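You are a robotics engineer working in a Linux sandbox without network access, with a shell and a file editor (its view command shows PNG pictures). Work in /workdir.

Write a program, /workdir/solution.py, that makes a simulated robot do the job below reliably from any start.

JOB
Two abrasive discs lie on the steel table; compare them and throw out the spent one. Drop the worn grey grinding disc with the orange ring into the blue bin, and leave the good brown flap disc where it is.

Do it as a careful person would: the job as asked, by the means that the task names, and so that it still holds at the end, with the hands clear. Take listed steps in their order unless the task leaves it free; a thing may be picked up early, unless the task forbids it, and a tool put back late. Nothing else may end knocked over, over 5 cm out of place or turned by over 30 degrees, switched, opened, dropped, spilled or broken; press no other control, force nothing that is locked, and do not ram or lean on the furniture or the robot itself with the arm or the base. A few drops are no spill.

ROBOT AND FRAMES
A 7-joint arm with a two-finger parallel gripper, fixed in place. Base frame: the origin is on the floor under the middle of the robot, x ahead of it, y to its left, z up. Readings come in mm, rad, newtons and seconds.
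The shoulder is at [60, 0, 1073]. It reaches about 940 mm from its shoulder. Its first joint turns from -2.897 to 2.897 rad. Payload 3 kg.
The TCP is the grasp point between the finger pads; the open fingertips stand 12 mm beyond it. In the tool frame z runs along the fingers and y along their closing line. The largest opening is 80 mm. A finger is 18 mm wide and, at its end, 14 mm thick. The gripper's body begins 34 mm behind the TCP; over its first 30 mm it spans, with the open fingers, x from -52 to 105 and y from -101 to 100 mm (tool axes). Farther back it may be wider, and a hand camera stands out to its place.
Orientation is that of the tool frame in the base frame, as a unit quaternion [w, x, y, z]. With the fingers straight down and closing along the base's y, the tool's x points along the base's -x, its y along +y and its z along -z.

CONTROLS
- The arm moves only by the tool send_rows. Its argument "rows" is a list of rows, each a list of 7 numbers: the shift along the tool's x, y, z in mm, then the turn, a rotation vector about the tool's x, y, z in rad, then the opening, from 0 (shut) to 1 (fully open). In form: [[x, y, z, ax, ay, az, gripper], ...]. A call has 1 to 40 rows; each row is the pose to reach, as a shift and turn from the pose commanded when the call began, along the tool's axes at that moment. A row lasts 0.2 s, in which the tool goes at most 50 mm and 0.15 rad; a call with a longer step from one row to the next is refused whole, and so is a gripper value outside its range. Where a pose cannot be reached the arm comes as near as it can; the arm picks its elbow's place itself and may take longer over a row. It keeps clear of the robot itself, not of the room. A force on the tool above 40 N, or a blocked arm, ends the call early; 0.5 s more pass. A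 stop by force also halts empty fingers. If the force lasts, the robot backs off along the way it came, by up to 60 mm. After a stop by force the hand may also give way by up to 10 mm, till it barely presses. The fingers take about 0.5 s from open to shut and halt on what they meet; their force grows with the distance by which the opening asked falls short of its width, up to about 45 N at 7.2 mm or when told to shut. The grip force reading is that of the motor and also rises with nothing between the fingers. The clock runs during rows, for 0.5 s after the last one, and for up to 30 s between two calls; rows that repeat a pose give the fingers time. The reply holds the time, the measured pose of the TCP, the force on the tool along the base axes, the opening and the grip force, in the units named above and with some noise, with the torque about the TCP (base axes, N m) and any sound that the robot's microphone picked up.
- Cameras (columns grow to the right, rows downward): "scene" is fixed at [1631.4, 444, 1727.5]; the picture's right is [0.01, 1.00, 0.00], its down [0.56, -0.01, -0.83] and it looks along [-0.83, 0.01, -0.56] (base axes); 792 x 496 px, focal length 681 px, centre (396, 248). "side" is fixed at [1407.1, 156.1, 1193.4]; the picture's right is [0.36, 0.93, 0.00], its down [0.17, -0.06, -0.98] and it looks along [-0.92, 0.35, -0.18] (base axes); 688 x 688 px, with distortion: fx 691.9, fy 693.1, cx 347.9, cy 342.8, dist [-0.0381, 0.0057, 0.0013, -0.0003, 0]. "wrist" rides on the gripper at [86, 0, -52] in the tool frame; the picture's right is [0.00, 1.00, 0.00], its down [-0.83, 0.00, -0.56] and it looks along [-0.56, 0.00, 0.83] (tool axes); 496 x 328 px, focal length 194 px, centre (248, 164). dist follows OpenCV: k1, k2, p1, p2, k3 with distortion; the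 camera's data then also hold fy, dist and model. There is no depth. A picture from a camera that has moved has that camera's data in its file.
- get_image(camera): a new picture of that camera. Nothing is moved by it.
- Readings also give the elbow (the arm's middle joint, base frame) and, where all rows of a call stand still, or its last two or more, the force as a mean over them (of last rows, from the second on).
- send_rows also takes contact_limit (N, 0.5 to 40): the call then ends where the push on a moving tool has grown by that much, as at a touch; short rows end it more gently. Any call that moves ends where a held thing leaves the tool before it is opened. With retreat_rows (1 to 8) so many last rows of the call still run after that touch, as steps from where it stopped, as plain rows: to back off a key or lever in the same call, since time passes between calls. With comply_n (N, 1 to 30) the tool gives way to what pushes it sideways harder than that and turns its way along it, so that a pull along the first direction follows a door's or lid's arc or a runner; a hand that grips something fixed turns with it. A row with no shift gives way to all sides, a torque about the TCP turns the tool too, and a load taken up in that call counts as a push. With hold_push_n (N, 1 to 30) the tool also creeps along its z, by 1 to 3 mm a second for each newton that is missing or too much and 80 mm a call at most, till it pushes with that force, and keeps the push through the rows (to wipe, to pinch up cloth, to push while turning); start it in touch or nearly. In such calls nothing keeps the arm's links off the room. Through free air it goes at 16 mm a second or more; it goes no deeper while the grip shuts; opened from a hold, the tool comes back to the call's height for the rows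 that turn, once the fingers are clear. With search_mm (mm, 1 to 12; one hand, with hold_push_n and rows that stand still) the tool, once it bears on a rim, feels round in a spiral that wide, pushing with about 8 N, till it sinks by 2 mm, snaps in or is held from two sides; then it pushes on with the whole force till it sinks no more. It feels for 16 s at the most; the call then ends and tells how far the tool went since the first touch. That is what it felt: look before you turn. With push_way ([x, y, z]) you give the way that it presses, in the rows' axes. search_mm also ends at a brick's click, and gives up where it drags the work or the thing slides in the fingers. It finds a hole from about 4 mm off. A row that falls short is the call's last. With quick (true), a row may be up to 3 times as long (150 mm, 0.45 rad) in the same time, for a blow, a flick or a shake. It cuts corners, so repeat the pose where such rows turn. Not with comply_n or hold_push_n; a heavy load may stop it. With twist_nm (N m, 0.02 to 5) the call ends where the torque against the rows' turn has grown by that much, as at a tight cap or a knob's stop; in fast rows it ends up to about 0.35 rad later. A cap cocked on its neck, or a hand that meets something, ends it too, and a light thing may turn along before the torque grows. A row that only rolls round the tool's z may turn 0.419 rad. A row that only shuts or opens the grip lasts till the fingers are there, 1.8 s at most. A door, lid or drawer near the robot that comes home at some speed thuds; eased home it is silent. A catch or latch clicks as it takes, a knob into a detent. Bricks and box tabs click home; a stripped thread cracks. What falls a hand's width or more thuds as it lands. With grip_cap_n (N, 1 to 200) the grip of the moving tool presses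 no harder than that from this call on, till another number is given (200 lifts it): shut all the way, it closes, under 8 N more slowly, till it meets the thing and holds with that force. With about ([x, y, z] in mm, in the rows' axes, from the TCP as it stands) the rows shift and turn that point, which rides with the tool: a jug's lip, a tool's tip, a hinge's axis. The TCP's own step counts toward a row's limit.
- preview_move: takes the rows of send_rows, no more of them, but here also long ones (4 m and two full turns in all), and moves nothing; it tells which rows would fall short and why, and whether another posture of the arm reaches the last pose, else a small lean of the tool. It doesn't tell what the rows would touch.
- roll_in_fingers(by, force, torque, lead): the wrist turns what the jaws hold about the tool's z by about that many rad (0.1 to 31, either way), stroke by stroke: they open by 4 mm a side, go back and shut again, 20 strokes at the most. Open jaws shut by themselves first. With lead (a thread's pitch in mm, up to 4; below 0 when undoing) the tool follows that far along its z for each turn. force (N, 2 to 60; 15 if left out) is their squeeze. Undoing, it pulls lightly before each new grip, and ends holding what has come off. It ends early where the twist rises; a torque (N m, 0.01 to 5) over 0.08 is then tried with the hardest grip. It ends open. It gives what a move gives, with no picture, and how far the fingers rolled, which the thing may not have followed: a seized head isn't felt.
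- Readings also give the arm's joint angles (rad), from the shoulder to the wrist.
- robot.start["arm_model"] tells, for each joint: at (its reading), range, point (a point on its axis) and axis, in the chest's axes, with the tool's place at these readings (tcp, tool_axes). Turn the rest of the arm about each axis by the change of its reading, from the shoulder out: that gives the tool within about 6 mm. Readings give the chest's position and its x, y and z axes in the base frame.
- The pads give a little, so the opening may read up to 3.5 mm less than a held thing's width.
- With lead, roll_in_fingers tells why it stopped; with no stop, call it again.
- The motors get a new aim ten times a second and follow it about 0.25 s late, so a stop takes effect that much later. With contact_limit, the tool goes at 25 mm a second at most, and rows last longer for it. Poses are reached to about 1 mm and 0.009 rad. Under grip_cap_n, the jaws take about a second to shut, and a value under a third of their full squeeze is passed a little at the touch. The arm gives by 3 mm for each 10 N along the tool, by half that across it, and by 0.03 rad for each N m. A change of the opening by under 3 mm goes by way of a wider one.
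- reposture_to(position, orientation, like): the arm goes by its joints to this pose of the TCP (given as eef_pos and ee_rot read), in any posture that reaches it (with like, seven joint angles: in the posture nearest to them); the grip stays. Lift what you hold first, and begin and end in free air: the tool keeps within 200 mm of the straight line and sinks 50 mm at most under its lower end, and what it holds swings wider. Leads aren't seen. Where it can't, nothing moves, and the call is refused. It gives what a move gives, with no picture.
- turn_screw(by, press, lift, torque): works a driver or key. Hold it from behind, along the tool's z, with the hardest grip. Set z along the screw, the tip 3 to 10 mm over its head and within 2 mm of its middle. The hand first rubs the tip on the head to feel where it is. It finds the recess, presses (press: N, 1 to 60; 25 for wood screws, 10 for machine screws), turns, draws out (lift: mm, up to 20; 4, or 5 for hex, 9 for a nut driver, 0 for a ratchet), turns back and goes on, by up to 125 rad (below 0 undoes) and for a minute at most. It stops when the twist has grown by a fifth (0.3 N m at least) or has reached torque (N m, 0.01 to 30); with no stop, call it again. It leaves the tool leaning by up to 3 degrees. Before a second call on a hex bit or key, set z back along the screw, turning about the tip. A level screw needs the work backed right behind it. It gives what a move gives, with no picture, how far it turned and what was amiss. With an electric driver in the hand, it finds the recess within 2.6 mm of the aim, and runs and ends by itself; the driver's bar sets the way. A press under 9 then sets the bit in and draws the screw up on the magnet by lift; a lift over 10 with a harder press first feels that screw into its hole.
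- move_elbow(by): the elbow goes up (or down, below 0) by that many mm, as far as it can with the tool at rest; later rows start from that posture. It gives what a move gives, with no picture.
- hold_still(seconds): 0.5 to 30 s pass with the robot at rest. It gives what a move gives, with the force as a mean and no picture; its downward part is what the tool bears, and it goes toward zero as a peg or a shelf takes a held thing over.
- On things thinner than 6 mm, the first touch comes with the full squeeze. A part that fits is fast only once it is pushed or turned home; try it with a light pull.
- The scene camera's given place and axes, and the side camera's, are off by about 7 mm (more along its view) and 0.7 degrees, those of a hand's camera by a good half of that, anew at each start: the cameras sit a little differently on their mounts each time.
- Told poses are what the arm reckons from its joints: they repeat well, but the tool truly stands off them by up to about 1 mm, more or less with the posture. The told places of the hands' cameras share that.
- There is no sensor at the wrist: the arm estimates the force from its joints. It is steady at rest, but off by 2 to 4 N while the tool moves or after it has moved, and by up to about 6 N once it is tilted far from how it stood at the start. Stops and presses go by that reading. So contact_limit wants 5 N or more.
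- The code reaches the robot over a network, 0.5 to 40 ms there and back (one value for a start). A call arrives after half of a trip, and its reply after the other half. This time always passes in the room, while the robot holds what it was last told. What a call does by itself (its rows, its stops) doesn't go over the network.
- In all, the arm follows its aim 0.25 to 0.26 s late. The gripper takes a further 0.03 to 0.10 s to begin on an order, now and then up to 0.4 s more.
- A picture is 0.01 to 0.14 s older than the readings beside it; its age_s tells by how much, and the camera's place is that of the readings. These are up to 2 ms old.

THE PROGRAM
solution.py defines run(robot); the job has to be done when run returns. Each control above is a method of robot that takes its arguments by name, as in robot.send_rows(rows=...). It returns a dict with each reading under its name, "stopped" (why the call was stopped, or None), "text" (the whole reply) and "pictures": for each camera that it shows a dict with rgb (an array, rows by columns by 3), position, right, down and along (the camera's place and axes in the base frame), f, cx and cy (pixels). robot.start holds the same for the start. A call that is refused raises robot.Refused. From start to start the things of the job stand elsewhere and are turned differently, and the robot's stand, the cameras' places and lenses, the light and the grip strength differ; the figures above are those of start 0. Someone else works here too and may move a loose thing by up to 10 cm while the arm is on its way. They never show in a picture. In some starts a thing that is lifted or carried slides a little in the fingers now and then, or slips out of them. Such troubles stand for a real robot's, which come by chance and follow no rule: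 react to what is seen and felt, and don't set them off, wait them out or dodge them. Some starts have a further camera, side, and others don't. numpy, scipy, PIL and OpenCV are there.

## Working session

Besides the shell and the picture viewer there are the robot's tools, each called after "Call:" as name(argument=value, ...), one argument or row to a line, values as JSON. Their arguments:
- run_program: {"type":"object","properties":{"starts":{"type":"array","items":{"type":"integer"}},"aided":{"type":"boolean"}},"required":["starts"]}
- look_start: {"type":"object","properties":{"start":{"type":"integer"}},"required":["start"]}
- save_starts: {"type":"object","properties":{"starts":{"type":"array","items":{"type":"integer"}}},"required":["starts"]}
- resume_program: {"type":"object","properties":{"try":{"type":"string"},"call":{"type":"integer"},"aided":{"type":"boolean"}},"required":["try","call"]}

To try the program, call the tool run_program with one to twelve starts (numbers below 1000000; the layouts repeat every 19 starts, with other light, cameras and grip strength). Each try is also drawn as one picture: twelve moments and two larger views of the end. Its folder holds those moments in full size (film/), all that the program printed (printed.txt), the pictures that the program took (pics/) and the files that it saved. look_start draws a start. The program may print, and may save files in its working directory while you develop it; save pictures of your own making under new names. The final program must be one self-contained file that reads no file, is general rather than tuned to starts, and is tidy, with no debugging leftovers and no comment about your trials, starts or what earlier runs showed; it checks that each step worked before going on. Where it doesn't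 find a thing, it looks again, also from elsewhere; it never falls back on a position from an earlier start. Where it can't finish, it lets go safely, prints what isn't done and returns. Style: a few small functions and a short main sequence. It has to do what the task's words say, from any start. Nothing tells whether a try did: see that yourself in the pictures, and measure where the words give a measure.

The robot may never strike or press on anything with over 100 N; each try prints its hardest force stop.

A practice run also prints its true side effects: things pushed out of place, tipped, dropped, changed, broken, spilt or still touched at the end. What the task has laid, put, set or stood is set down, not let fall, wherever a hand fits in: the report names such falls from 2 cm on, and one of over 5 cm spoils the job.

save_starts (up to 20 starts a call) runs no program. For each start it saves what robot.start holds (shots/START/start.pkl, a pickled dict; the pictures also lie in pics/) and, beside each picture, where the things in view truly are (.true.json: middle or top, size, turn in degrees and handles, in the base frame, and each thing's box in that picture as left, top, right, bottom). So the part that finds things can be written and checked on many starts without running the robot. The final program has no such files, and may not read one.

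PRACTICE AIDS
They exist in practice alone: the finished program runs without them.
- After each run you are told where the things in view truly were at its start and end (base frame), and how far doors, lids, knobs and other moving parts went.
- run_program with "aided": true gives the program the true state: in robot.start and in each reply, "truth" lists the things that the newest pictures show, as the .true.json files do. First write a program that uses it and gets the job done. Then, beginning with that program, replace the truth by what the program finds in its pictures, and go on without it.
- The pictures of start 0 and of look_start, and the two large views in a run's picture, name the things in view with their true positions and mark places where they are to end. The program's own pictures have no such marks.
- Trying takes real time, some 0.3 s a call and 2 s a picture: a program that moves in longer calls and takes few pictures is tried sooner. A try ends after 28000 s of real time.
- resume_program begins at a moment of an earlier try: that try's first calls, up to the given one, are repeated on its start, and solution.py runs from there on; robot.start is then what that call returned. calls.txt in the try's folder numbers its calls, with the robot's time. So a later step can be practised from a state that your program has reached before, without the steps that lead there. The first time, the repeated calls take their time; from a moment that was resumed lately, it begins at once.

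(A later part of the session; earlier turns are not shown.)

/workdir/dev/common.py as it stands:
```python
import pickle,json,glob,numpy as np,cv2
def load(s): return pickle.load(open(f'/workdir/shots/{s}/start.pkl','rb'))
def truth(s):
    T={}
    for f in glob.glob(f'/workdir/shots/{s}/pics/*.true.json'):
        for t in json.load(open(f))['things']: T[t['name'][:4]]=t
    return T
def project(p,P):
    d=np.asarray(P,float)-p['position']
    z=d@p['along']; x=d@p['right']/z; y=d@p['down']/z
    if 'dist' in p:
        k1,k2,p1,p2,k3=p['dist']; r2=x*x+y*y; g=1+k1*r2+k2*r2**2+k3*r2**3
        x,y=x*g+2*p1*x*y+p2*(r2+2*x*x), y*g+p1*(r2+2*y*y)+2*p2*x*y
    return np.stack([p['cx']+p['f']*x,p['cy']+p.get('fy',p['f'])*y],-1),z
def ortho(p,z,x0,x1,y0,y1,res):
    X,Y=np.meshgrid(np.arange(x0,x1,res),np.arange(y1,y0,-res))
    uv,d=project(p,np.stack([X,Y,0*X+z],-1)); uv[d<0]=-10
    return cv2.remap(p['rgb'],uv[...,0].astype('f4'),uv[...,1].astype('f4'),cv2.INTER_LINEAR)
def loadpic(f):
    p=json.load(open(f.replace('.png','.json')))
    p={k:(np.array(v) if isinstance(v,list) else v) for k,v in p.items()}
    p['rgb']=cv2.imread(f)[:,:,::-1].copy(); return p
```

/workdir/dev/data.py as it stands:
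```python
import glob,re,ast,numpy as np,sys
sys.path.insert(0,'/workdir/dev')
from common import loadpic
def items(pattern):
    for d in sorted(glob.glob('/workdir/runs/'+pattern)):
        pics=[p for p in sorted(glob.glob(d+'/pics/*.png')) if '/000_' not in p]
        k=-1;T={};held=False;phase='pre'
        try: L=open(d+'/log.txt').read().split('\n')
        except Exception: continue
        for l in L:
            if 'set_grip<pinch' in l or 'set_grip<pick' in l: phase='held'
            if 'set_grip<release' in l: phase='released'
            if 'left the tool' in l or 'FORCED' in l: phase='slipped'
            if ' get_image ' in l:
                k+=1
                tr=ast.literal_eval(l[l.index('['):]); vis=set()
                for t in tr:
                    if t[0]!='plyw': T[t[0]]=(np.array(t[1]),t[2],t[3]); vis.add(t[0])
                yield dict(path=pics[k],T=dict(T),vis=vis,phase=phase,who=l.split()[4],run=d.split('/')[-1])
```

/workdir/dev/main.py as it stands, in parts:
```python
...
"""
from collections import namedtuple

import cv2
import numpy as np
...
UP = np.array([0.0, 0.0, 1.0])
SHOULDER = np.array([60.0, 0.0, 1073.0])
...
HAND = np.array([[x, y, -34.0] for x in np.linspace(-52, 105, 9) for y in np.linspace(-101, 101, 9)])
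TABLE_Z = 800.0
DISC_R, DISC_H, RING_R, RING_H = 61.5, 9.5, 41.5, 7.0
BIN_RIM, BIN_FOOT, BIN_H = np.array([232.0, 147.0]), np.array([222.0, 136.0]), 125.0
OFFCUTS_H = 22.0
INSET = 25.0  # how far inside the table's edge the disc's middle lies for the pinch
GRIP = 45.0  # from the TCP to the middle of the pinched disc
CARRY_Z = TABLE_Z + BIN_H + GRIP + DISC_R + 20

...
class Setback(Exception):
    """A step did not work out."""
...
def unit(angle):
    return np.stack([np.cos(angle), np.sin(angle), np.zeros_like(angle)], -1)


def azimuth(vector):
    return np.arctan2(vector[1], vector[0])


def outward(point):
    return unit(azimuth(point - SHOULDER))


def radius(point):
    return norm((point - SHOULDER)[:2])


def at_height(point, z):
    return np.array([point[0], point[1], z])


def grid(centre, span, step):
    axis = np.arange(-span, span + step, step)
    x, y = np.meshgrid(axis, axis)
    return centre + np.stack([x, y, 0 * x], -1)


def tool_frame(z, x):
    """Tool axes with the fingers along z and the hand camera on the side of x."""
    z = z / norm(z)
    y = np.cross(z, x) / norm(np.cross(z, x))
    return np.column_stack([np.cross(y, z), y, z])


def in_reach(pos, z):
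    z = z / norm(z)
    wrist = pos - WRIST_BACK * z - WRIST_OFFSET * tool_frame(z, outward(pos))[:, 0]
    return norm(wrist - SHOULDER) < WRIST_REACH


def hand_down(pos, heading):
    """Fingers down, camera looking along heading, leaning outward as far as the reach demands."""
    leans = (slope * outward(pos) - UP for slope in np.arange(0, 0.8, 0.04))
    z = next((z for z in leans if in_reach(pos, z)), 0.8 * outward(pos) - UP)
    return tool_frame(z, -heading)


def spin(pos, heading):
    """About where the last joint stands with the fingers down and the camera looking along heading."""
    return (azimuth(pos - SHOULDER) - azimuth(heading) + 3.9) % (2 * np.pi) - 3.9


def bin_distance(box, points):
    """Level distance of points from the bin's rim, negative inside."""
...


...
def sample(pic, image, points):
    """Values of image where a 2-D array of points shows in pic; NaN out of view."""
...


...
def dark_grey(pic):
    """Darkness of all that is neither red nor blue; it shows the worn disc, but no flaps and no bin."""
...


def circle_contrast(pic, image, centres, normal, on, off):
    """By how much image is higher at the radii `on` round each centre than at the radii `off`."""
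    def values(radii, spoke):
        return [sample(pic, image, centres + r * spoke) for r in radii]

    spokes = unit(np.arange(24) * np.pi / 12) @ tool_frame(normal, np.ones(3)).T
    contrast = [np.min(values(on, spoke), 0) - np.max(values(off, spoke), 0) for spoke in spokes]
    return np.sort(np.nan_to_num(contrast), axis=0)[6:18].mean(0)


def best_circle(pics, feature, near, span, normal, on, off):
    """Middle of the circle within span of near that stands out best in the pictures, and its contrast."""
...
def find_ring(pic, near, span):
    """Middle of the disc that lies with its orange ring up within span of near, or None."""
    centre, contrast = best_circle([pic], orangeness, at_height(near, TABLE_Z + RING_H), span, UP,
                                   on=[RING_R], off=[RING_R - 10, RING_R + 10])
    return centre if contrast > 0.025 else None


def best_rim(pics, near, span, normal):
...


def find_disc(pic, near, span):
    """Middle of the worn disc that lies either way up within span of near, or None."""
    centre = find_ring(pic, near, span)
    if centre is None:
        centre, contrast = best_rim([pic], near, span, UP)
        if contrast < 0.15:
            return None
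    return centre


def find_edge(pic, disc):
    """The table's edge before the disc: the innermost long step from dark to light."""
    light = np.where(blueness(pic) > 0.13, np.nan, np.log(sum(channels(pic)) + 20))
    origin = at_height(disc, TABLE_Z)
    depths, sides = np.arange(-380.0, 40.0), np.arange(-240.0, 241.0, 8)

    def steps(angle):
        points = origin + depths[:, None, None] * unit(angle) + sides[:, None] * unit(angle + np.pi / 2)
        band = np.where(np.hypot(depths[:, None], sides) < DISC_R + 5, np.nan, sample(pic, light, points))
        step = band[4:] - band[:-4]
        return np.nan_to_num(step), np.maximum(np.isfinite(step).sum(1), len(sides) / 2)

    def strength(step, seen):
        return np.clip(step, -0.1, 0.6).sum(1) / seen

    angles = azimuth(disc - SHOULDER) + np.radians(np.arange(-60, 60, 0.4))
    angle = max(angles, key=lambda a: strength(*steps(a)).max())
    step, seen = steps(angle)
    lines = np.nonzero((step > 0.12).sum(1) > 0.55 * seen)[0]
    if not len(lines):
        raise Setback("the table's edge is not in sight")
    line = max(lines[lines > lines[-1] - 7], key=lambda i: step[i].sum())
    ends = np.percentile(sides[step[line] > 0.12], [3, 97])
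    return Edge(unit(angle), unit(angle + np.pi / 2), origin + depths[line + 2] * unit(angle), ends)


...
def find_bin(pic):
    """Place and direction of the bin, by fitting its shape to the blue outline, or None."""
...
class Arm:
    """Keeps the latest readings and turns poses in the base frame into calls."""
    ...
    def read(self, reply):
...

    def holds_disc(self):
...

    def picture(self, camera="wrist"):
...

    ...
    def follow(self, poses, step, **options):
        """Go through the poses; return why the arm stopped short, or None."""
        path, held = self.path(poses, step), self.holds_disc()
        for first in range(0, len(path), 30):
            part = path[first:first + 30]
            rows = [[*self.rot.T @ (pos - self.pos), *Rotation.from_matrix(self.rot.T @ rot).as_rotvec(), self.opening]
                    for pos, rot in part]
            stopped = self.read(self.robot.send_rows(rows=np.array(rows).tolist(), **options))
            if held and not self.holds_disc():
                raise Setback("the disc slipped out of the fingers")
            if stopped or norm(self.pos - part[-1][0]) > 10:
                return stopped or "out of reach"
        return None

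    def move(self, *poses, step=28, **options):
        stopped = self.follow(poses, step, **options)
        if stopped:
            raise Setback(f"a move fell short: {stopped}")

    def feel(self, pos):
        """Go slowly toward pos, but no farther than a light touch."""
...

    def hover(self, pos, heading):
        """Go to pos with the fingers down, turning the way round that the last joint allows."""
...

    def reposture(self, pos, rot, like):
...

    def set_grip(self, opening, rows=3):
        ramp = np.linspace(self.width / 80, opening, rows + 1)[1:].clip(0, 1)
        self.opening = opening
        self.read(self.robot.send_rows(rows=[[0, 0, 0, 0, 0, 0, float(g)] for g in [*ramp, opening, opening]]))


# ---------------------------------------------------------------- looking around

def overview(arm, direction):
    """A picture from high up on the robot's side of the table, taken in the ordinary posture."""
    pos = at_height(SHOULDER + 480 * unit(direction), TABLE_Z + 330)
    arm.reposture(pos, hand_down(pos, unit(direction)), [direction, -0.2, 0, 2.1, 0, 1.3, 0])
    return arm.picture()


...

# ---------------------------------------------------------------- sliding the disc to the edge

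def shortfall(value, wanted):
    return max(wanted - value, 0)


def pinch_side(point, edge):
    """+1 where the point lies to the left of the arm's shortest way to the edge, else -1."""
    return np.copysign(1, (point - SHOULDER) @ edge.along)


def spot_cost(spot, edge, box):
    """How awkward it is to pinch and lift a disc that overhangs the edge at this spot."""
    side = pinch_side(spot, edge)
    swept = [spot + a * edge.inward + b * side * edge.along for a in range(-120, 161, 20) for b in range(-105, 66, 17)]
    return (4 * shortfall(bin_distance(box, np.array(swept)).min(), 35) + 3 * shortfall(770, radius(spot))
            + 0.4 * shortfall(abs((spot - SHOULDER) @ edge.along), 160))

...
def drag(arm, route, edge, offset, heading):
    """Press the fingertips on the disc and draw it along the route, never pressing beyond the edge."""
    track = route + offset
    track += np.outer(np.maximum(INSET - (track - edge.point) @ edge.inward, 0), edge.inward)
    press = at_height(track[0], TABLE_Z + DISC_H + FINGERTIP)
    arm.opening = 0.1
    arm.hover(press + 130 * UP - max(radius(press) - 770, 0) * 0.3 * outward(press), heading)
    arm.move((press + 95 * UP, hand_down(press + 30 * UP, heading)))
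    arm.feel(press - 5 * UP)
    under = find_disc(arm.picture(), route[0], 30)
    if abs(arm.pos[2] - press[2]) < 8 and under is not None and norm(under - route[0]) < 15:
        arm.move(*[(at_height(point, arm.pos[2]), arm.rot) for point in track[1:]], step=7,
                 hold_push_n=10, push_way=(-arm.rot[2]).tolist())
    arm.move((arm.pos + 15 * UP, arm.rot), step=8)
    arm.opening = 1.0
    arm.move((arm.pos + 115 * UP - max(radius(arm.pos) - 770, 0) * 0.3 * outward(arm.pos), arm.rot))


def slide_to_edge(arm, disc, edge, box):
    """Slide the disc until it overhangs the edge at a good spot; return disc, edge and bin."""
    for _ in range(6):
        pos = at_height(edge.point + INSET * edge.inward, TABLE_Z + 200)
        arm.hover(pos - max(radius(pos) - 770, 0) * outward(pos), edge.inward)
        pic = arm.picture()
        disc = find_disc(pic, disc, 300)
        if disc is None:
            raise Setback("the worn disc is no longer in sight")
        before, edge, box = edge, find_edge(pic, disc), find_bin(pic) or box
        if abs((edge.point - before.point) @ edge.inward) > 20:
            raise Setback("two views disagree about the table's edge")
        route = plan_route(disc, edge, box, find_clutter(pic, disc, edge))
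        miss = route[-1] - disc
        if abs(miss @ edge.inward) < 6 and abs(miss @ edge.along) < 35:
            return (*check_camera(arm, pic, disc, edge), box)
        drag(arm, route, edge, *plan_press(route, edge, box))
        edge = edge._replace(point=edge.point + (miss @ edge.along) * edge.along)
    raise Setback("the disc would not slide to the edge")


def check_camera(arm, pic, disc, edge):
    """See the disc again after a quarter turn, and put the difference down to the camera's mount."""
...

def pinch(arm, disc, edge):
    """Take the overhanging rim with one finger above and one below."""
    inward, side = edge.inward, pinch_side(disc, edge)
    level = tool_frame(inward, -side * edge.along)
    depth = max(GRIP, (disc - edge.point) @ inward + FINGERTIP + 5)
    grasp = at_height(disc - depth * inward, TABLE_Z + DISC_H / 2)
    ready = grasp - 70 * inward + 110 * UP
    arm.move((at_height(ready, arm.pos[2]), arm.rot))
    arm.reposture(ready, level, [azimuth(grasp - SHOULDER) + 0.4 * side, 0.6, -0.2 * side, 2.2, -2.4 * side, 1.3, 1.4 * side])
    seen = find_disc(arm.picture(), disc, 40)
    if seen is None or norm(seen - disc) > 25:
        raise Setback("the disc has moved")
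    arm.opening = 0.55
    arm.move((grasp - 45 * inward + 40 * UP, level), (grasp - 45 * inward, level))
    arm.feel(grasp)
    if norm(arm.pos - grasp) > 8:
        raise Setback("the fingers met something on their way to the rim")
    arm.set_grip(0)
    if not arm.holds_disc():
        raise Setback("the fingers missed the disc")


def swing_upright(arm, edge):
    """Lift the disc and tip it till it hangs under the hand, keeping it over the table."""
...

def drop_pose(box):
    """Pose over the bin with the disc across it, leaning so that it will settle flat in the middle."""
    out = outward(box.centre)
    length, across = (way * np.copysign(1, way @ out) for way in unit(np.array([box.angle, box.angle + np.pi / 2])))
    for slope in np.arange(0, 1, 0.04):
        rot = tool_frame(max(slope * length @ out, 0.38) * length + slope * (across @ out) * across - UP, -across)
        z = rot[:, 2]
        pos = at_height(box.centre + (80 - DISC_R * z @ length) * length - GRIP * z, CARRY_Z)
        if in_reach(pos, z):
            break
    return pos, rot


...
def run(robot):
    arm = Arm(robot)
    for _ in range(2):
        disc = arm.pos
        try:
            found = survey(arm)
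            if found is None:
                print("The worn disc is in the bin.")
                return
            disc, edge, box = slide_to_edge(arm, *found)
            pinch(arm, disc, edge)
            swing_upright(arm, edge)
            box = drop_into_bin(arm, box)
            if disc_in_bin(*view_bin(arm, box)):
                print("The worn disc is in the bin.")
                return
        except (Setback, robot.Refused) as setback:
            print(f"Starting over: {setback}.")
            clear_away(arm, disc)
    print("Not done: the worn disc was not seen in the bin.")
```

View /tmp/m.png

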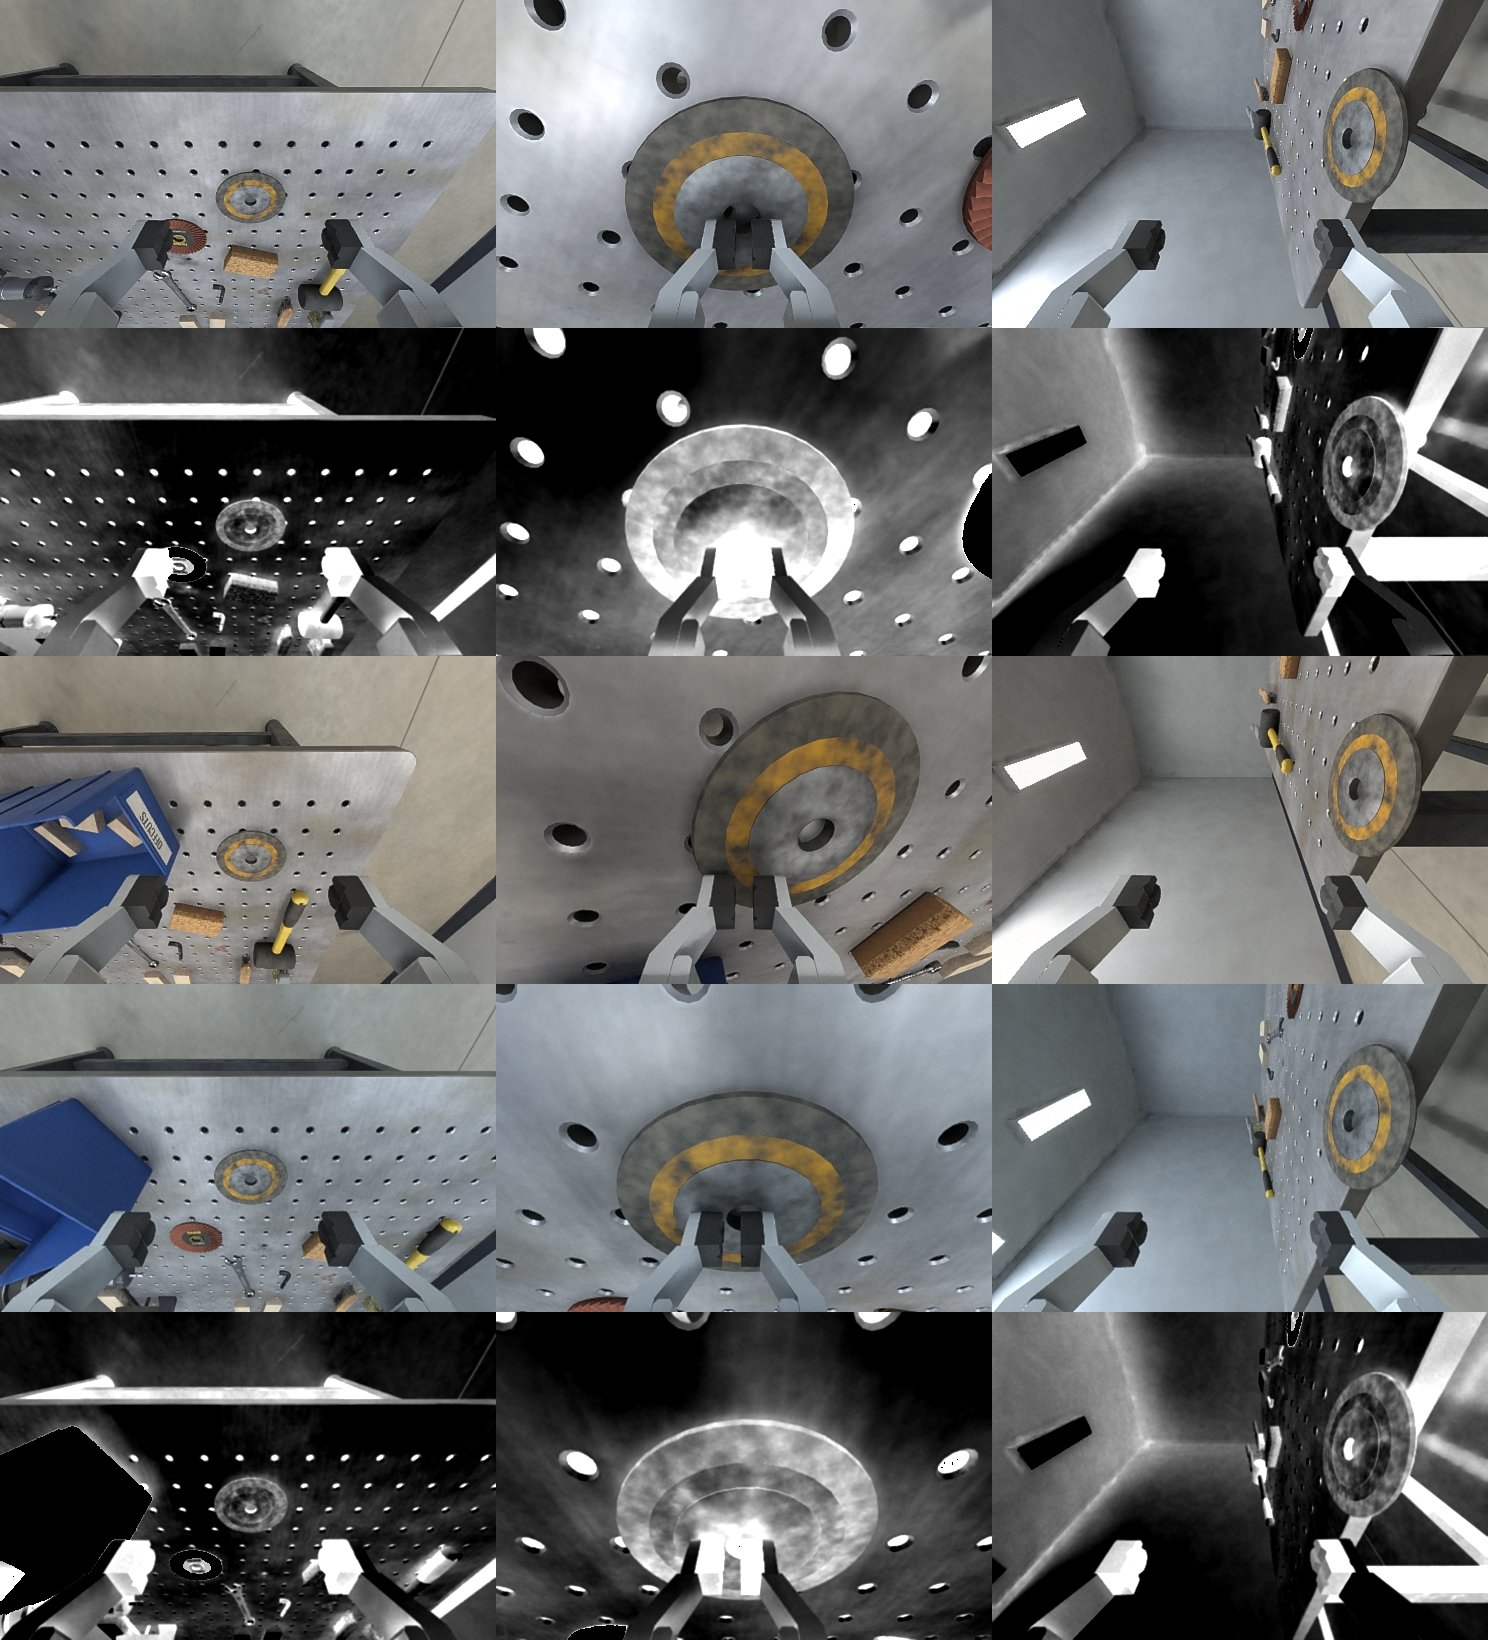

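```bash
cd /workdir/dev; sed -i "s/^V=.*/V={'q7':lambda c:np.sort(np.minimum(c,.3),0)[7:12].mean(0),'q6':lambda c:np.sort(np.minimum(c,.3),0)[6:14].mean(0),'midcap':lambda c:np.sort(np.minimum(c,.25),0)[6:18].mean(0)}/" t7.py; python3 t7.py
cat > t8.py <<'E'
from data import *
import main as M,time,sys
np.set_printoptions(precision=1,suppress=True,linewidth=200)
for run in ['007_start16','008_start10','008_start14']:
    its=[i for i in items(run) if i['phase']=='slipped' and 'wrist' in i['path']]
    c,yaw,tilt=its[0]['T']['worn'];az=M.azimuth(c-M.SHOULDER)
    pics=[loadpic(i['path']) for i in its if i['who'].endswith('overview')]
    pics=[p for p in pics if abs(M.azimuth(p['position']-M.SHOULDER)-az)<0.8]
    t=time.time()
    res=[(M.best_rim(pics,c+[30,-40,0],260,n),n) for n in [M.UP,*M.unit(np.arange(18)*np.pi/18)]]
    print(run,len(pics),c,yaw,tilt,time.time()-t)
    for (p,s),n in sorted(res,key=lambda r:-r[0][1])[:5]: print('   ',p,'%.3f'%s,np.degrees(M.azimuth(n)).round(),n[2])
    print('   flat',res[0][0], 'worst',min(r[0][1] for r in res))
E
python3 t8.py
```

```text
('midcap', 'check_camera', 'false') 21 [0.02 0.03 0.11 0.13 0.15]
('midcap', 'check_camera', 'true') 21 [0.25 0.25 0.25 0.25 0.25]
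('midcap', 'drag', 'false') 25 [0.07 0.08 0.1  0.14 0.19]
('midcap', 'drag', 'true') 25 [0.13 0.18 0.25 0.25 0.25]
('midcap', 'overview', 'false') 95 [0.   0.   0.15 0.19 0.22]
('midcap', 'overview', 'true') 23 [0.21 0.22 0.25 0.25 0.25]
('midcap', 'pinch', 'false') 21 [0.12 0.15 0.17 0.2  0.21]
('midcap', 'pinch', 'true') 19 [0.04 0.06 0.12 0.19 0.23]
('midcap', 'slide_to_edge', 'false') 46 [0.1  0.11 0.13 0.17 0.18]
('midcap', 'slide_to_edge', 'true') 46 [0.21 0.22 0.24 0.25 0.25]
('midcap', 'view_bin', 'false') 32 [0.04 0.11 0.13 0.17 0.19]
('q6', 'check_camera', 'false') 21 [0.01 0.02 0.05 0.08 0.11]
('q6', 'check_camera', 'true') 21 [0.28 0.3  0.3  0.3  0.3 ]
('q6', 'drag', 'false') 25 [0.02 0.04 0.06 0.11 0.16]
('q6', 'drag', 'true') 25 [0.07 0.14 0.28 0.3  0.3 ]
('q6', 'overview', 'false') 95 [0.   0.   0.11 0.17 0.21]
('q6', 'overview', 'true') 23 [0.2  0.21 0.28 0.3  0.3 ]
('q6', 'pinch', 'false') 21 [0.07 0.1  0.14 0.18 0.2 ]
('q6', 'pinch', 'true') 15 [0.02 0.03 0.14 0.2  0.24]
('q6', 'slide_to_edge', 'false') 46 [0.05 0.07 0.08 0.13 0.16]
('q6', 'slide_to_edge', 'true') 46 [0.2  0.22 0.27 0.3  0.3 ]
('q6', 'view_bin', 'false') 32 [0.02 0.05 0.07 0.14 0.17]
('q7', 'check_camera', 'false') 21 [0.01 0.02 0.04 0.08 0.09]
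('q7', 'check_camera', 'true') 21 [0.29 0.3  0.3  0.3  0.3 ]
('q7', 'drag', 'false') 25 [0.02 0.03 0.05 0.1  0.15]
('q7', 'drag', 'true') 25 [0.04 0.13 0.28 0.3  0.3 ]
('q7', 'overview', 'false') 95 [0.   0.   0.08 0.16 0.21]
('q7', 'overview', 'true') 23 [0.2  0.21 0.28 0.3  0.3 ]
('q7', 'pinch', 'false') 21 [0.04 0.07 0.11 0.18 0.19]
('q7', 'pinch', 'true') 13 [0.02 0.04 0.14 0.21 0.23]
('q7', 'slide_to_edge', 'false') 46 [0.04 0.05 0.07 0.11 0.15]
('q7', 'slide_to_edge', 'true') 46 [0.19 0.22 0.27 0.3  0.3 ]
('q7', 'view_bin', 'false') 32 [0.02 0.03 0.04 0.12 0.17]
007_start16 2 [455. 578. 862.] -64.0 90 1.4820201396942139
    [451.4 570.4 861.5] 0.492 30.0 0.0
    [448.9 573.5 861.5] 0.481 20.0 0.0
    [445.9 572.1 861.5] 0.374 40.0 0.0
    [583.9 721.5 861.5] 0.349 0.0 0.0
    [640.1 672.6 861.5] 0.344 100.0 0.0
   flat (array([497. , 605.6, 804.8]), np.float32(0.2960204)) worst 0.15439056
008_start10 3 [490. 418. 862.] 110.0 90 2.180596113204956
    [488.3 421.5 861.5] 0.502 20.0 0.0
    [486.7 420.7 861.5] 0.393 30.0 0.0
    [484.9 425.  861.5] 0.392 10.0 0.0
    [536.7 440.2 804.8] 0.276 0.0 1.0
    [704.8 645.3 861.5] 0.201 90.0 0.0
   flat (array([536.7, 440.2, 804.8]), np.float32(0.27621248)) worst 0.06702075
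008_start14 2 [402. 670. 805.] -107.0 180 1.496351957321167
    [404.3 661.9 804.8] 0.386 0.0 1.0
    [537.4 792.1 861.5] 0.314 10.0 0.0
    [533.  791.  861.5] 0.311 20.0 0.0
    [553.1 765.3 861.5] 0.304 110.0 0.0
    [561.2 768.9 861.5] 0.303 100.0 0.0
   flat (array([404.3, 661.9, 804.8]), np.float32(0.38568044)) worst 0.11032313
```

```bash
cd /workdir/dev; python3 - <<'E'
from data import *
import main as M,cv2
for it in items('00[678]_*'):
    if not it['who'].endswith('view_bin') or it['phase']=='held': continue
    p=loadpic(it['path']);box=M.find_bin(p)
    G=M.grid(box.centre+22*M.UP,120,2.)
    v=np.nan_to_num(M.sample(p,M.dark_grey(p),G))*(M.bin_distance(box,G)<-12)
    o=[int(4*cv2.morphologyEx(np.uint8(v>t),cv2.MORPH_OPEN,np.ones((k,k))).sum()) for t in (0.3,0.5,0.7) for k in (1,4,6)]
    print(it['run'],it['phase'],it['T']['worn'][0][2],it['T']['worn'][2],o)
E
```

```text
006_start0 released 865.0 90 [4296, 3840, 3692, 3472, 3120, 3104, 2728, 2276, 2204]
006_start0 released 865.0 90 [4176, 3736, 3624, 3268, 2932, 2912, 2660, 2216, 2160]
006_start0 released 865.0 90 [4176, 3748, 3636, 3256, 2908, 2876, 2608, 2172, 2112]
006_start0 released 865.0 90 [4172, 3752, 3620, 3256, 2932, 2896, 2752, 2444, 2328]
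006_start0 released 865.0 90 [4208, 3776, 3648, 3248, 2932, 2912, 2676, 2268, 2212]
006_start0 released 865.0 90 [4120, 3624, 3604, 3224, 2912, 2852, 2636, 2208, 2088]
007_start1 released 821.0 12 [10172, 9116, 8844, 7592, 6740, 6408, 4016, 2996, 2584]
007_start11 released 825.0 16 [8636, 8608, 8340, 7376, 7016, 6444, 4844, 4164, 3984]
007_start12 released 827.0 0 [9748, 8944, 8376, 6108, 5268, 3816, 3144, 2124, 1220]
007_start15 released 824.0 165 [11208, 11072, 10948, 10496, 10340, 9908, 6348, 5480, 5316]
007_start15 released 824.0 165 [11324, 11192, 11152, 10640, 10476, 9976, 6580, 5576, 5372]
007_start16 slipped 862.0 90 [420, 0, 0, 132, 0, 0, 36, 0, 0]
007_start2 released 827.0 0 [11252, 10992, 10596, 7624, 6648, 5764, 3396, 2512, 1920]
007_start4 released 827.0 0 [10064, 9492, 8824, 5700, 4512, 3556, 1828, 700, 244]
007_start6 released 827.0 180 [12288, 12000, 11656, 11644, 11376, 11300, 4464, 2108, 532]
007_start6 released 827.0 180 [12340, 12032, 11768, 11752, 11468, 11420, 4688, 2052, 792]
008_start10 slipped 862.0 90 [1236, 596, 548, 360, 0, 0, 52, 0, 0]
008_start13 released 822.0 13 [10940, 10452, 10380, 8844, 8320, 7740, 4560, 3316, 1304]
008_start14 slipped 805.0 180 [516, 0, 0, 208, 0, 0, 64, 0, 0]
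008_start17 released 827.0 0 [11608, 11112, 10804, 8096, 7488, 6692, 3860, 2772, 1652]
008_start18 released 827.0 0 [9888, 9172, 8776, 5712, 4612, 3452, 1688, 696, 512]
008_start3 released 827.0 180 [11868, 11720, 11668, 10328, 9364, 7696, 2764, 860, 144]
008_start3 released 827.0 180 [11644, 11484, 11380, 10092, 9228, 7396, 2620, 816, 236]
008_start35 released 827.0 180 [11676, 11492, 11420, 10272, 9624, 9236, 4164, 2992, 2152]
008_start35 released 827.0 180 [11744, 11452, 11452, 10500, 9756, 9144, 4184, 3068, 1948]
008_start5 released 827.0 0 [9344, 8684, 8300, 6520, 5720, 4536, 2756, 2008, 1296]
008_start54 released 823.0 166 [11056, 10820, 10704, 9708, 8864, 8072, 5544, 4904, 4336]
008_start54 released 823.0 166 [11260, 11024, 10876, 9828, 8964, 7980, 5660, 5064, 4396]
008_start7 released 827.0 0 [8740, 8020, 7560, 5828, 5208, 4756, 2736, 1984, 1240]
008_start8 released 827.0 180 [11676, 11228, 11152, 9924, 8584, 7700, 3860, 2472, 1680]
008_start8 released 827.0 180 [11920, 11556, 11328, 9988, 8716, 7724, 4492, 2936, 1964]
008_start9 released 827.0 0 [11176, 10588, 10028, 7976, 7268, 6728, 4560, 3540, 3284]
```

```bash
cd /workdir; cp dev/main.py dev/main_v1.py; python3 - <<'E'
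s=open('dev/main.py').read()
def rep(a,b,n=1):
    global s
    assert s.count(a)>=1,a
    s=s.replace(a,b)
def between(a,b,new):
    global s
    i=s.index(a);j=s.index(b,i) if b else len(s)
    s=s[:i]+new+s[j:]

rep("from collections import namedtuple\n","from collections import namedtuple\nfrom itertools import chain\n")
rep("CARRY_Z = TABLE_Z + BIN_H + GRIP + DISC_R + 20","CARRY_Z = TABLE_Z + BIN_H + GRIP + DISC_R + 30")
rep("    return np.sort(np.nan_to_num(contrast), axis=0)[6:18].mean(0)\n","    return np.sort(np.tanh(np.nan_to_num(contrast) / 0.3), axis=0)[6:16].mean(0)\n")
rep("return centre if contrast > 0.025 else None","return centre if contrast > 0.07 else None")
rep("        if contrast < 0.15:","        if contrast < 0.35:")
rep('''def find_edge(pic, disc):''','''def find_fallen(pics, near):
    """Middle and normal of the disc where it lies or stands on its rim near a point, or None."""
    above_fingers = [{**pic, "rgb": pic["rgb"][:int(1.3 * pic["cy"])]} for pic in pics]
    fits = [(*best_rim(above_fingers, near, 240, normal), normal) for normal in [UP, *unit(np.arange(18) * np.pi / 18)]]
    centre, contrast, normal = max(fits, key=lambda fit: fit[1])
    return (centre, normal) if contrast > 0.4 else None


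def disc_in_bin(pic, box):
    points = grid(box.centre + OFFCUTS_H * UP, 120, 2.0)
    dark = (sample(pic, dark_grey(pic), points) > 0.4) & (bin_distance(box, points) < -12)
    return dark.sum() * 2.0 ** 2 > 1800


def find_edge(pic, disc):''')
rep('''            if held and not self.holds_disc():
                raise Setback("the disc slipped out of the fingers")
            if stopped or norm(self.pos - part[-1][0]) > 10:
                return stopped or "out of reach"
''','''            if held and not self.holds_disc():
                return "the disc slipped out of the fingers"
            if stopped or norm(self.pos - part[-1][0]) > 10:
                return stopped or "a move fell short"
''')
rep('''            raise Setback(f"a move fell short: {stopped}")''','''            raise Setback(stopped)''')
between("    def set_grip","# ---------------------------------------------------------------- looking",'''    def set_grip(self, opening):
        self.opening = opening
        self.read(self.robot.send_rows(rows=[[0, 0, 0, 0, 0, 0, opening]] * 3))


''')
between("def overview","# ---------------------------------------------------------------- sliding",'''def look_at(arm, point, turn=0.0):
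    """A picture of the table round a point, from high up on the robot's side, in the ordinary posture."""
    heading = unit(azimuth(point - SHOULDER) + turn)
    pos = at_height(point - 130 * heading, TABLE_Z + 330)
    arm.reposture(pos, hand_down(pos, heading), [azimuth(pos - SHOULDER), 0, 0, 1.9, 0, 1.3, spin(pos, heading)])
    return arm.picture()


def overview(arm, direction):
    return look_at(arm, SHOULDER + 610 * unit(direction))


def survey(arm):
    """Look around until the orange ring and the bin have both been seen; return disc and bin."""
    ahead = azimuth(arm.pos - SHOULDER)
    around = (overview(arm, ahead + turn) for turn in (0, -0.5, 0.5, -1, 1))
    fixed = (arm.picture(camera) for camera in arm.robot.start["pictures"] if camera != "wrist")
    disc = box = None
    for pic in chain(around, fixed):
        disc = find_ring(pic, SHOULDER, 1100) if disc is None else disc
        box = box or find_bin(pic)
        if box and disc is not None:
            return disc, box
    raise Setback("the worn disc is not in sight" if box else "the bin is not in sight")


def find_again(arm, near):
    """Middle and normal of the disc after it has got away near a point."""
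    near = near + shortfall(radius(near), 650) * outward(near)
    aside = 300 * np.cross(UP, outward(near))
    for point in (near, near + aside, near - aside):
        found = find_fallen([look_at(arm, point, turn) for turn in (0.7, 0, -0.7)], point)
        if found:
            return found
    return survey(arm)[0], UP


def view_bin(arm, box):
    """Look into the bin from above, again if it is not where it was; return the picture and the bin."""
    for _ in range(4):
        across = away(unit(box.angle + np.pi / 2), box.centre)
        arm.hover(drawn_in(at_height(box.centre - 20 * across, CARRY_Z + 10)), across)
        pic = arm.picture()
        seen = find_bin(pic)
        if seen and norm(seen.centre - box.centre) < 40:
            return pic, seen
        box = seen or find_bin(arm.picture("scene")) or box._replace(centre=box.centre - 80 * across)
    raise Setback("the bin is not in sight")


''')
rep('''def shortfall(value, wanted):
    return max(wanted - value, 0)


''','')
rep('''def at_height(point, z):''','''def shortfall(value, wanted):
    return max(wanted - value, 0)


def away(way, point):
    """The way or its opposite, whichever leads away from the robot at point."""
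    return way * np.copysign(1, way @ outward(point))


def drawn_in(point, share=1.0):
    """The point, brought nearer where it is too far out for upright fingers."""
    return point - share * shortfall(770, radius(point)) * outward(point)


def at_height(point, z):''')
rep("arm.hover(press + 130 * UP - max(radius(press) - 770, 0) * 0.3 * outward(press), heading)","arm.hover(drawn_in(press, 0.3) + 130 * UP, heading)")
rep("arm.move((arm.pos + 115 * UP - max(radius(arm.pos) - 770, 0) * 0.3 * outward(arm.pos), arm.rot))","arm.move((drawn_in(arm.pos, 0.3) + 115 * UP, arm.rot))")
rep('''def slide_to_edge(arm, disc, edge, box):
    """Slide the disc until it overhangs the edge at a good spot; return disc, edge and bin."""
    for _ in range(6):
        pos = at_height(edge.point + INSET * edge.inward, TABLE_Z + 200)
        arm.hover(pos - max(radius(pos) - 770, 0) * outward(pos), edge.inward)
''','''def slide_to_edge(arm, disc, box):
    """Slide the disc until it overhangs the table's edge at a good spot; return disc and edge."""
    pic = overview(arm, azimuth(disc - SHOULDER))
    edge, box = find_edge(pic, disc), find_bin(pic) or box
    for _ in range(6):
        arm.hover(drawn_in(edge.point + INSET * edge.inward + 200 * UP), edge.inward)
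''')
rep("disc = find_disc(pic, disc, 300)","disc = find_disc(pic, disc, 160)")
rep("return (*check_camera(arm, pic, disc, edge), box)","return check_camera(arm, pic, disc, edge)")
rep('''        edge = edge._replace(point=edge.point + (miss @ edge.along) * edge.along)
''','''        disc = disc + at_height(arm.pos - route[0], 0)
        edge = edge._replace(point=edge.point + ((disc - edge.point) @ edge.along) * edge.along)
''')
rep("disc = disc + at_height(arm.pos - route[0], 0)","disc = arm.pos")
rep('''    seen = find_disc(arm.picture(), disc, 40)
    if seen is None or norm(seen - disc) > 25:
''','''    seen = find_ring(arm.picture(), disc, 140)
    if seen is not None and norm(seen - disc) > 25:
''')
rep('''    arm.feel(grasp)
    if norm(arm.pos - grasp) > 8:
        raise Setback("the fingers met something on their way to the rim")
    arm.set_grip(0)
    if not arm.holds_disc():
        raise Setback("the fingers missed the disc")
''','''    take_rim(arm, grasp)
''')
rep('''def pinch(arm, disc, edge):''','''def take_rim(arm, grasp):
    arm.feel(grasp)
    if norm(arm.pos - grasp) > 8:
        raise Setback("the fingers met something on their way to the rim")
    arm.set_grip(0)
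    if not arm.holds_disc():
        raise Setback("the fingers missed the disc")


def pinch(arm, disc, edge):''')
between("def drop_pose",None,'''def pick_standing(arm, disc, normal):
    """Lift a disc that stands on its rim by its top."""
    heading = away(np.cross(normal, UP), disc)
    rot = hand_down(disc + 100 * UP, heading)
    grasp = disc - GRIP * rot[:, 2]
    top = at_height(grasp, CARRY_Z)
    arm.opening = 0.55
    arm.hover(top, heading)
    arm.move((grasp + 50 * UP, rot))
    take_rim(arm, grasp)
    arm.move((top, hand_down(top, heading)), step=20)


def pick_up(arm, disc, normal, box):
    """End with the disc hanging upright under the hand, higher than the bin."""
    if normal[2]:
        disc, edge = slide_to_edge(arm, disc, box)
        pinch(arm, disc, edge)
        swing_upright(arm, edge)
    else:
        pick_standing(arm, disc, normal)


def drop_pose(box):
    """Pose over the bin with the disc across it, leaning so that it will settle flat in the middle."""
    out = outward(box.centre)
    length, across = (away(way, box.centre) for way in unit(np.array([box.angle, box.angle + np.pi / 2])))
    for slope in np.arange(0, 1, 0.04):
        rot = tool_frame(max(slope * length @ out, 0.27) * length + slope * (across @ out) * across - UP, -across)
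        z = rot[:, 2]
        pos = at_height(box.centre + DISC_R * (1 - z @ length) * length - GRIP * z, CARRY_Z)
        if in_reach(pos, z):
            break
    return pos, rot


def lowest_height(pos, rot, box):
    """TCP height at which the disc is on the bin's floor, or the hand just above the rim."""
    hand = HAND @ rot.T
    over_bin = hand[bin_distance(box, pos + hand) < 20]
    hanging = -GRIP * rot[2, 2] + DISC_R * norm(rot[:2, 1])
    return TABLE_Z + max(hanging + 4, BIN_H + 4 - over_bin[:, 2].min())


def release(arm):
    arm.set_grip(1.0)
    arm.move((arm.pos + 45 * UP, arm.rot), step=6)
    arm.move((at_height(arm.pos, CARRY_Z), arm.rot))


def drop_into_bin(arm, box):
    """Carry the disc to the bin, lower it inside and let it go."""
    arm.hover(drawn_in(at_height(box.centre, CARRY_Z + 10)), -arm.rot[:, 0])
    for _ in range(4):
        _, box = view_bin(arm, box)
        pos, rot = drop_pose(box)
        arm.move((pos, rot))
        seen = find_bin(arm.picture())
        if seen and norm(seen.centre - box.centre) > 25:
            box = seen
            continue
        low = lowest_height(pos, rot, box)
        arm.feel(at_height(pos, low))
        if arm.pos[2] < low + 35 or not arm.holds_disc():
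            return release(arm)
        arm.move((pos, rot))
    raise Setback("the disc would not go down into the bin")


def withdraw(arm):
    """Set down what is held, open the fingers and take the hand up, out of the way."""
    if arm.holds_disc():
        arm.feel(at_height(arm.pos, min(arm.pos[2], TABLE_Z + GRIP + DISC_R)))
    arm.set_grip(1.0)
    back = arm.pos - 50 * arm.rot[:, 2]
    arm.follow([(back, arm.rot), (at_height(back, max(back[2], CARRY_Z)), arm.rot)], 15)
    if arm.rot[2, 2] > -0.7:
        overview(arm, azimuth(arm.pos - SHOULDER))


def throw_out(arm):
    disc, box = survey(arm)
    normal = UP
    for _ in range(6):
        try:
            pick_up(arm, disc, normal, box)
            drop_into_bin(arm, box)
        except (Setback, arm.robot.Refused) as setback:
            print(f"Looking again: {setback}.")
            withdraw(arm)
        near = arm.pos
        pic, box = view_bin(arm, box)
        if disc_in_bin(pic, box):
            return
        disc, normal = find_again(arm, near)
    raise Setback("the worn disc kept getting away")


def run(robot):
    try:
        throw_out(Arm(robot))
        print("The worn disc is in the bin.")
    except (Setback, robot.Refused) as setback:
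        print(f"Not done, the worn disc was not seen in the bin: {setback}.")
''')
open('dev/main.py','w').write(s)
E
cat > dev/wrap.py <<'E'


# ======== DEV WRAPPER
import sys as _sys, time as _time
np.set_printoptions(precision=1,suppress=True,linewidth=200)
_LOG=open('log.txt','w')
FORCE=__FORCE__
def _log(*a):
    _LOG.write(' '.join(map(str,a))+'\n');_LOG.flush()
class _Spy:
    def __init__(s,r):
        s._r=r; s.start=r.start; s.Refused=r.Refused; s._n=0; s._w=80; s._rows=0
        rng=np.random.default_rng(int(r.start['pictures']['wrist']['rgb'].sum()))
        s._at=int(rng.integers(*FORCE)) if FORCE else None
    def __getattr__(s,n):
        f=getattr(s._r,n)
        def g(**kw):
            who='<'.join(_sys._getframe(i).f_code.co_name for i in (1,2,3,4))
            if n=='send_rows' and s._at is not None and 3<s._w<19 and kw['rows'][0][6]==0:
                k=s._at-s._rows; s._rows+=len(kw['rows'])
                if k<len(kw['rows']):
                    rows=[list(x) for x in kw['rows'][:k+2]]
                    for x in rows[k:]: x[6]=0.25
                    f(**{**kw,'rows':rows}); _log('FORCED',s._at); print('FORCED drop at row',s._at); s._at=None
                    kw=dict(rows=[[0,0,0,0,0,0,0.25]]*3+[[0]*7]*2)
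            r=f(**kw); s._n+=1
            if 'eef_pos' in r:
                s._w=r['grip_width']
                _log(s._n,n,who,'t',r['time_s'],'p',r['eef_pos'],'F',r['force'],'w',r['grip_width'],'q',[round(x,2) for x in r['joint angles']],'STOP '+r['stopped'][:70] if r['stopped'] else '')
                extra=[l for l in r['text'].split('\n') if l.split(':')[0] not in ('time_s','eef_pos','ee_rot','force','moment','grip_width','finger_force','joint angles','elbow','chest position','chest axes','mean force') and not l.startswith(('joints allow','stopped in'))]
                if extra: _log('      TEXT',extra)
            else:
                _log(s._n,n,kw,who,[(t['name'][:4],t['centre'],t['yaw'],t['tilt']) for t in r.get('truth') or [] if t['name'][:4] in ('worn','offc','plyw','four')])
            return r
        return g
def _trace(name):
    f=globals()[name]
    def g(*a,**k):
        t=_time.process_time();r=f(*a,**k)
        if not (name=='best_rim' and _sys._getframe(1).f_code.co_name!='find_disc' and r[1]<0.3) and not(name=='best_circle' and a[1] is dark_grey):
            _log('      ',name,'%.1fs'%(_time.process_time()-t),str(r if name!='find_clutter' else len(r)).replace('\n','').replace('array','').replace('np.float64','').replace('np.float32',''))
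        return r
    globals()[name]=g
for _n in ('best_circle','best_rim','find_fallen','find_edge','find_bin','find_clutter','plan_route','plan_press','check_camera','drop_pose','lowest_height','disc_in_bin'):
    if _n in globals(): _trace(_n)
_run=run
def run(robot): _run(_Spy(robot))
E
cat > dev/mk.sh <<'E'
#!/bin/bash
# usage: mk.sh [FORCE range]
cd /workdir; (cat dev/main.py; sed "s/__FORCE__/${1:-None}/" dev/wrap.py) > solution.py; python3 -m pyflakes dev/main.py 2>/dev/null; python3 -c "import ast;ast.parse(open('solution.py').read())"
E
chmod +x dev/mk.sh; dev/mk.sh; cd dev; python3 - <<'E'
from data import *
import main as M,collections
R=collections.defaultdict(list)
for it in items('00[678]_*'):
    c,yaw,tilt=it['T']['worn'];who=it['who'].split('<')[-1]
    p=loadpic(it['path'])
    if it['phase']=='pre' and 'worn' in it['vis']:
        r,k=M.best_circle([p],M.orangeness,M.at_height(c,807),60,M.UP,[41.5],[31.5,51.5]);R['ring',who].append(k)
        R['rim',who].append(M.best_rim([p],c,12,M.UP)[1])
    if it['phase']=='released' and who=='overview':
        r,k=M.best_circle([p],M.orangeness,M.at_height(M.SHOULDER,807),1100,M.UP,[41.5],[31.5,51.5])
        if np.linalg.norm((r-c)[:2])>130:R['ringfalse',who].append(k)
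for k in sorted(R): print(k,len(R[k]),np.percentile(R[k],[0,10,50,100]).round(2))
E
```

```text
('rim', 'check_camera') 21 [0.8  0.82 0.87 0.92]
('rim', 'drag') 25 [0.41 0.62 0.83 0.94]
('rim', 'overview') 21 [0.63 0.67 0.75 0.82]
('rim', 'pinch') 21 [0.05 0.17 0.42 0.72]
('rim', 'slide_to_edge') 46 [0.68 0.71 0.76 0.85]
('rim', 'survey') 42 [-0.03  0.48  0.71  0.94]
('ring', 'check_camera') 21 [0.35 0.37 0.38 0.42]
('ring', 'drag') 25 [0.11 0.18 0.31 0.39]
('ring', 'overview') 21 [0.16 0.18 0.24 0.3 ]
('ring', 'pinch') 21 [0.24 0.3  0.34 0.39]
('ring', 'slide_to_edge') 46 [0.29 0.33 0.37 0.43]
('ring', 'survey') 42 [0.08 0.2  0.34 0.4 ]
('ringfalse', 'overview') 55 [0.   0.   0.01 0.03]
```

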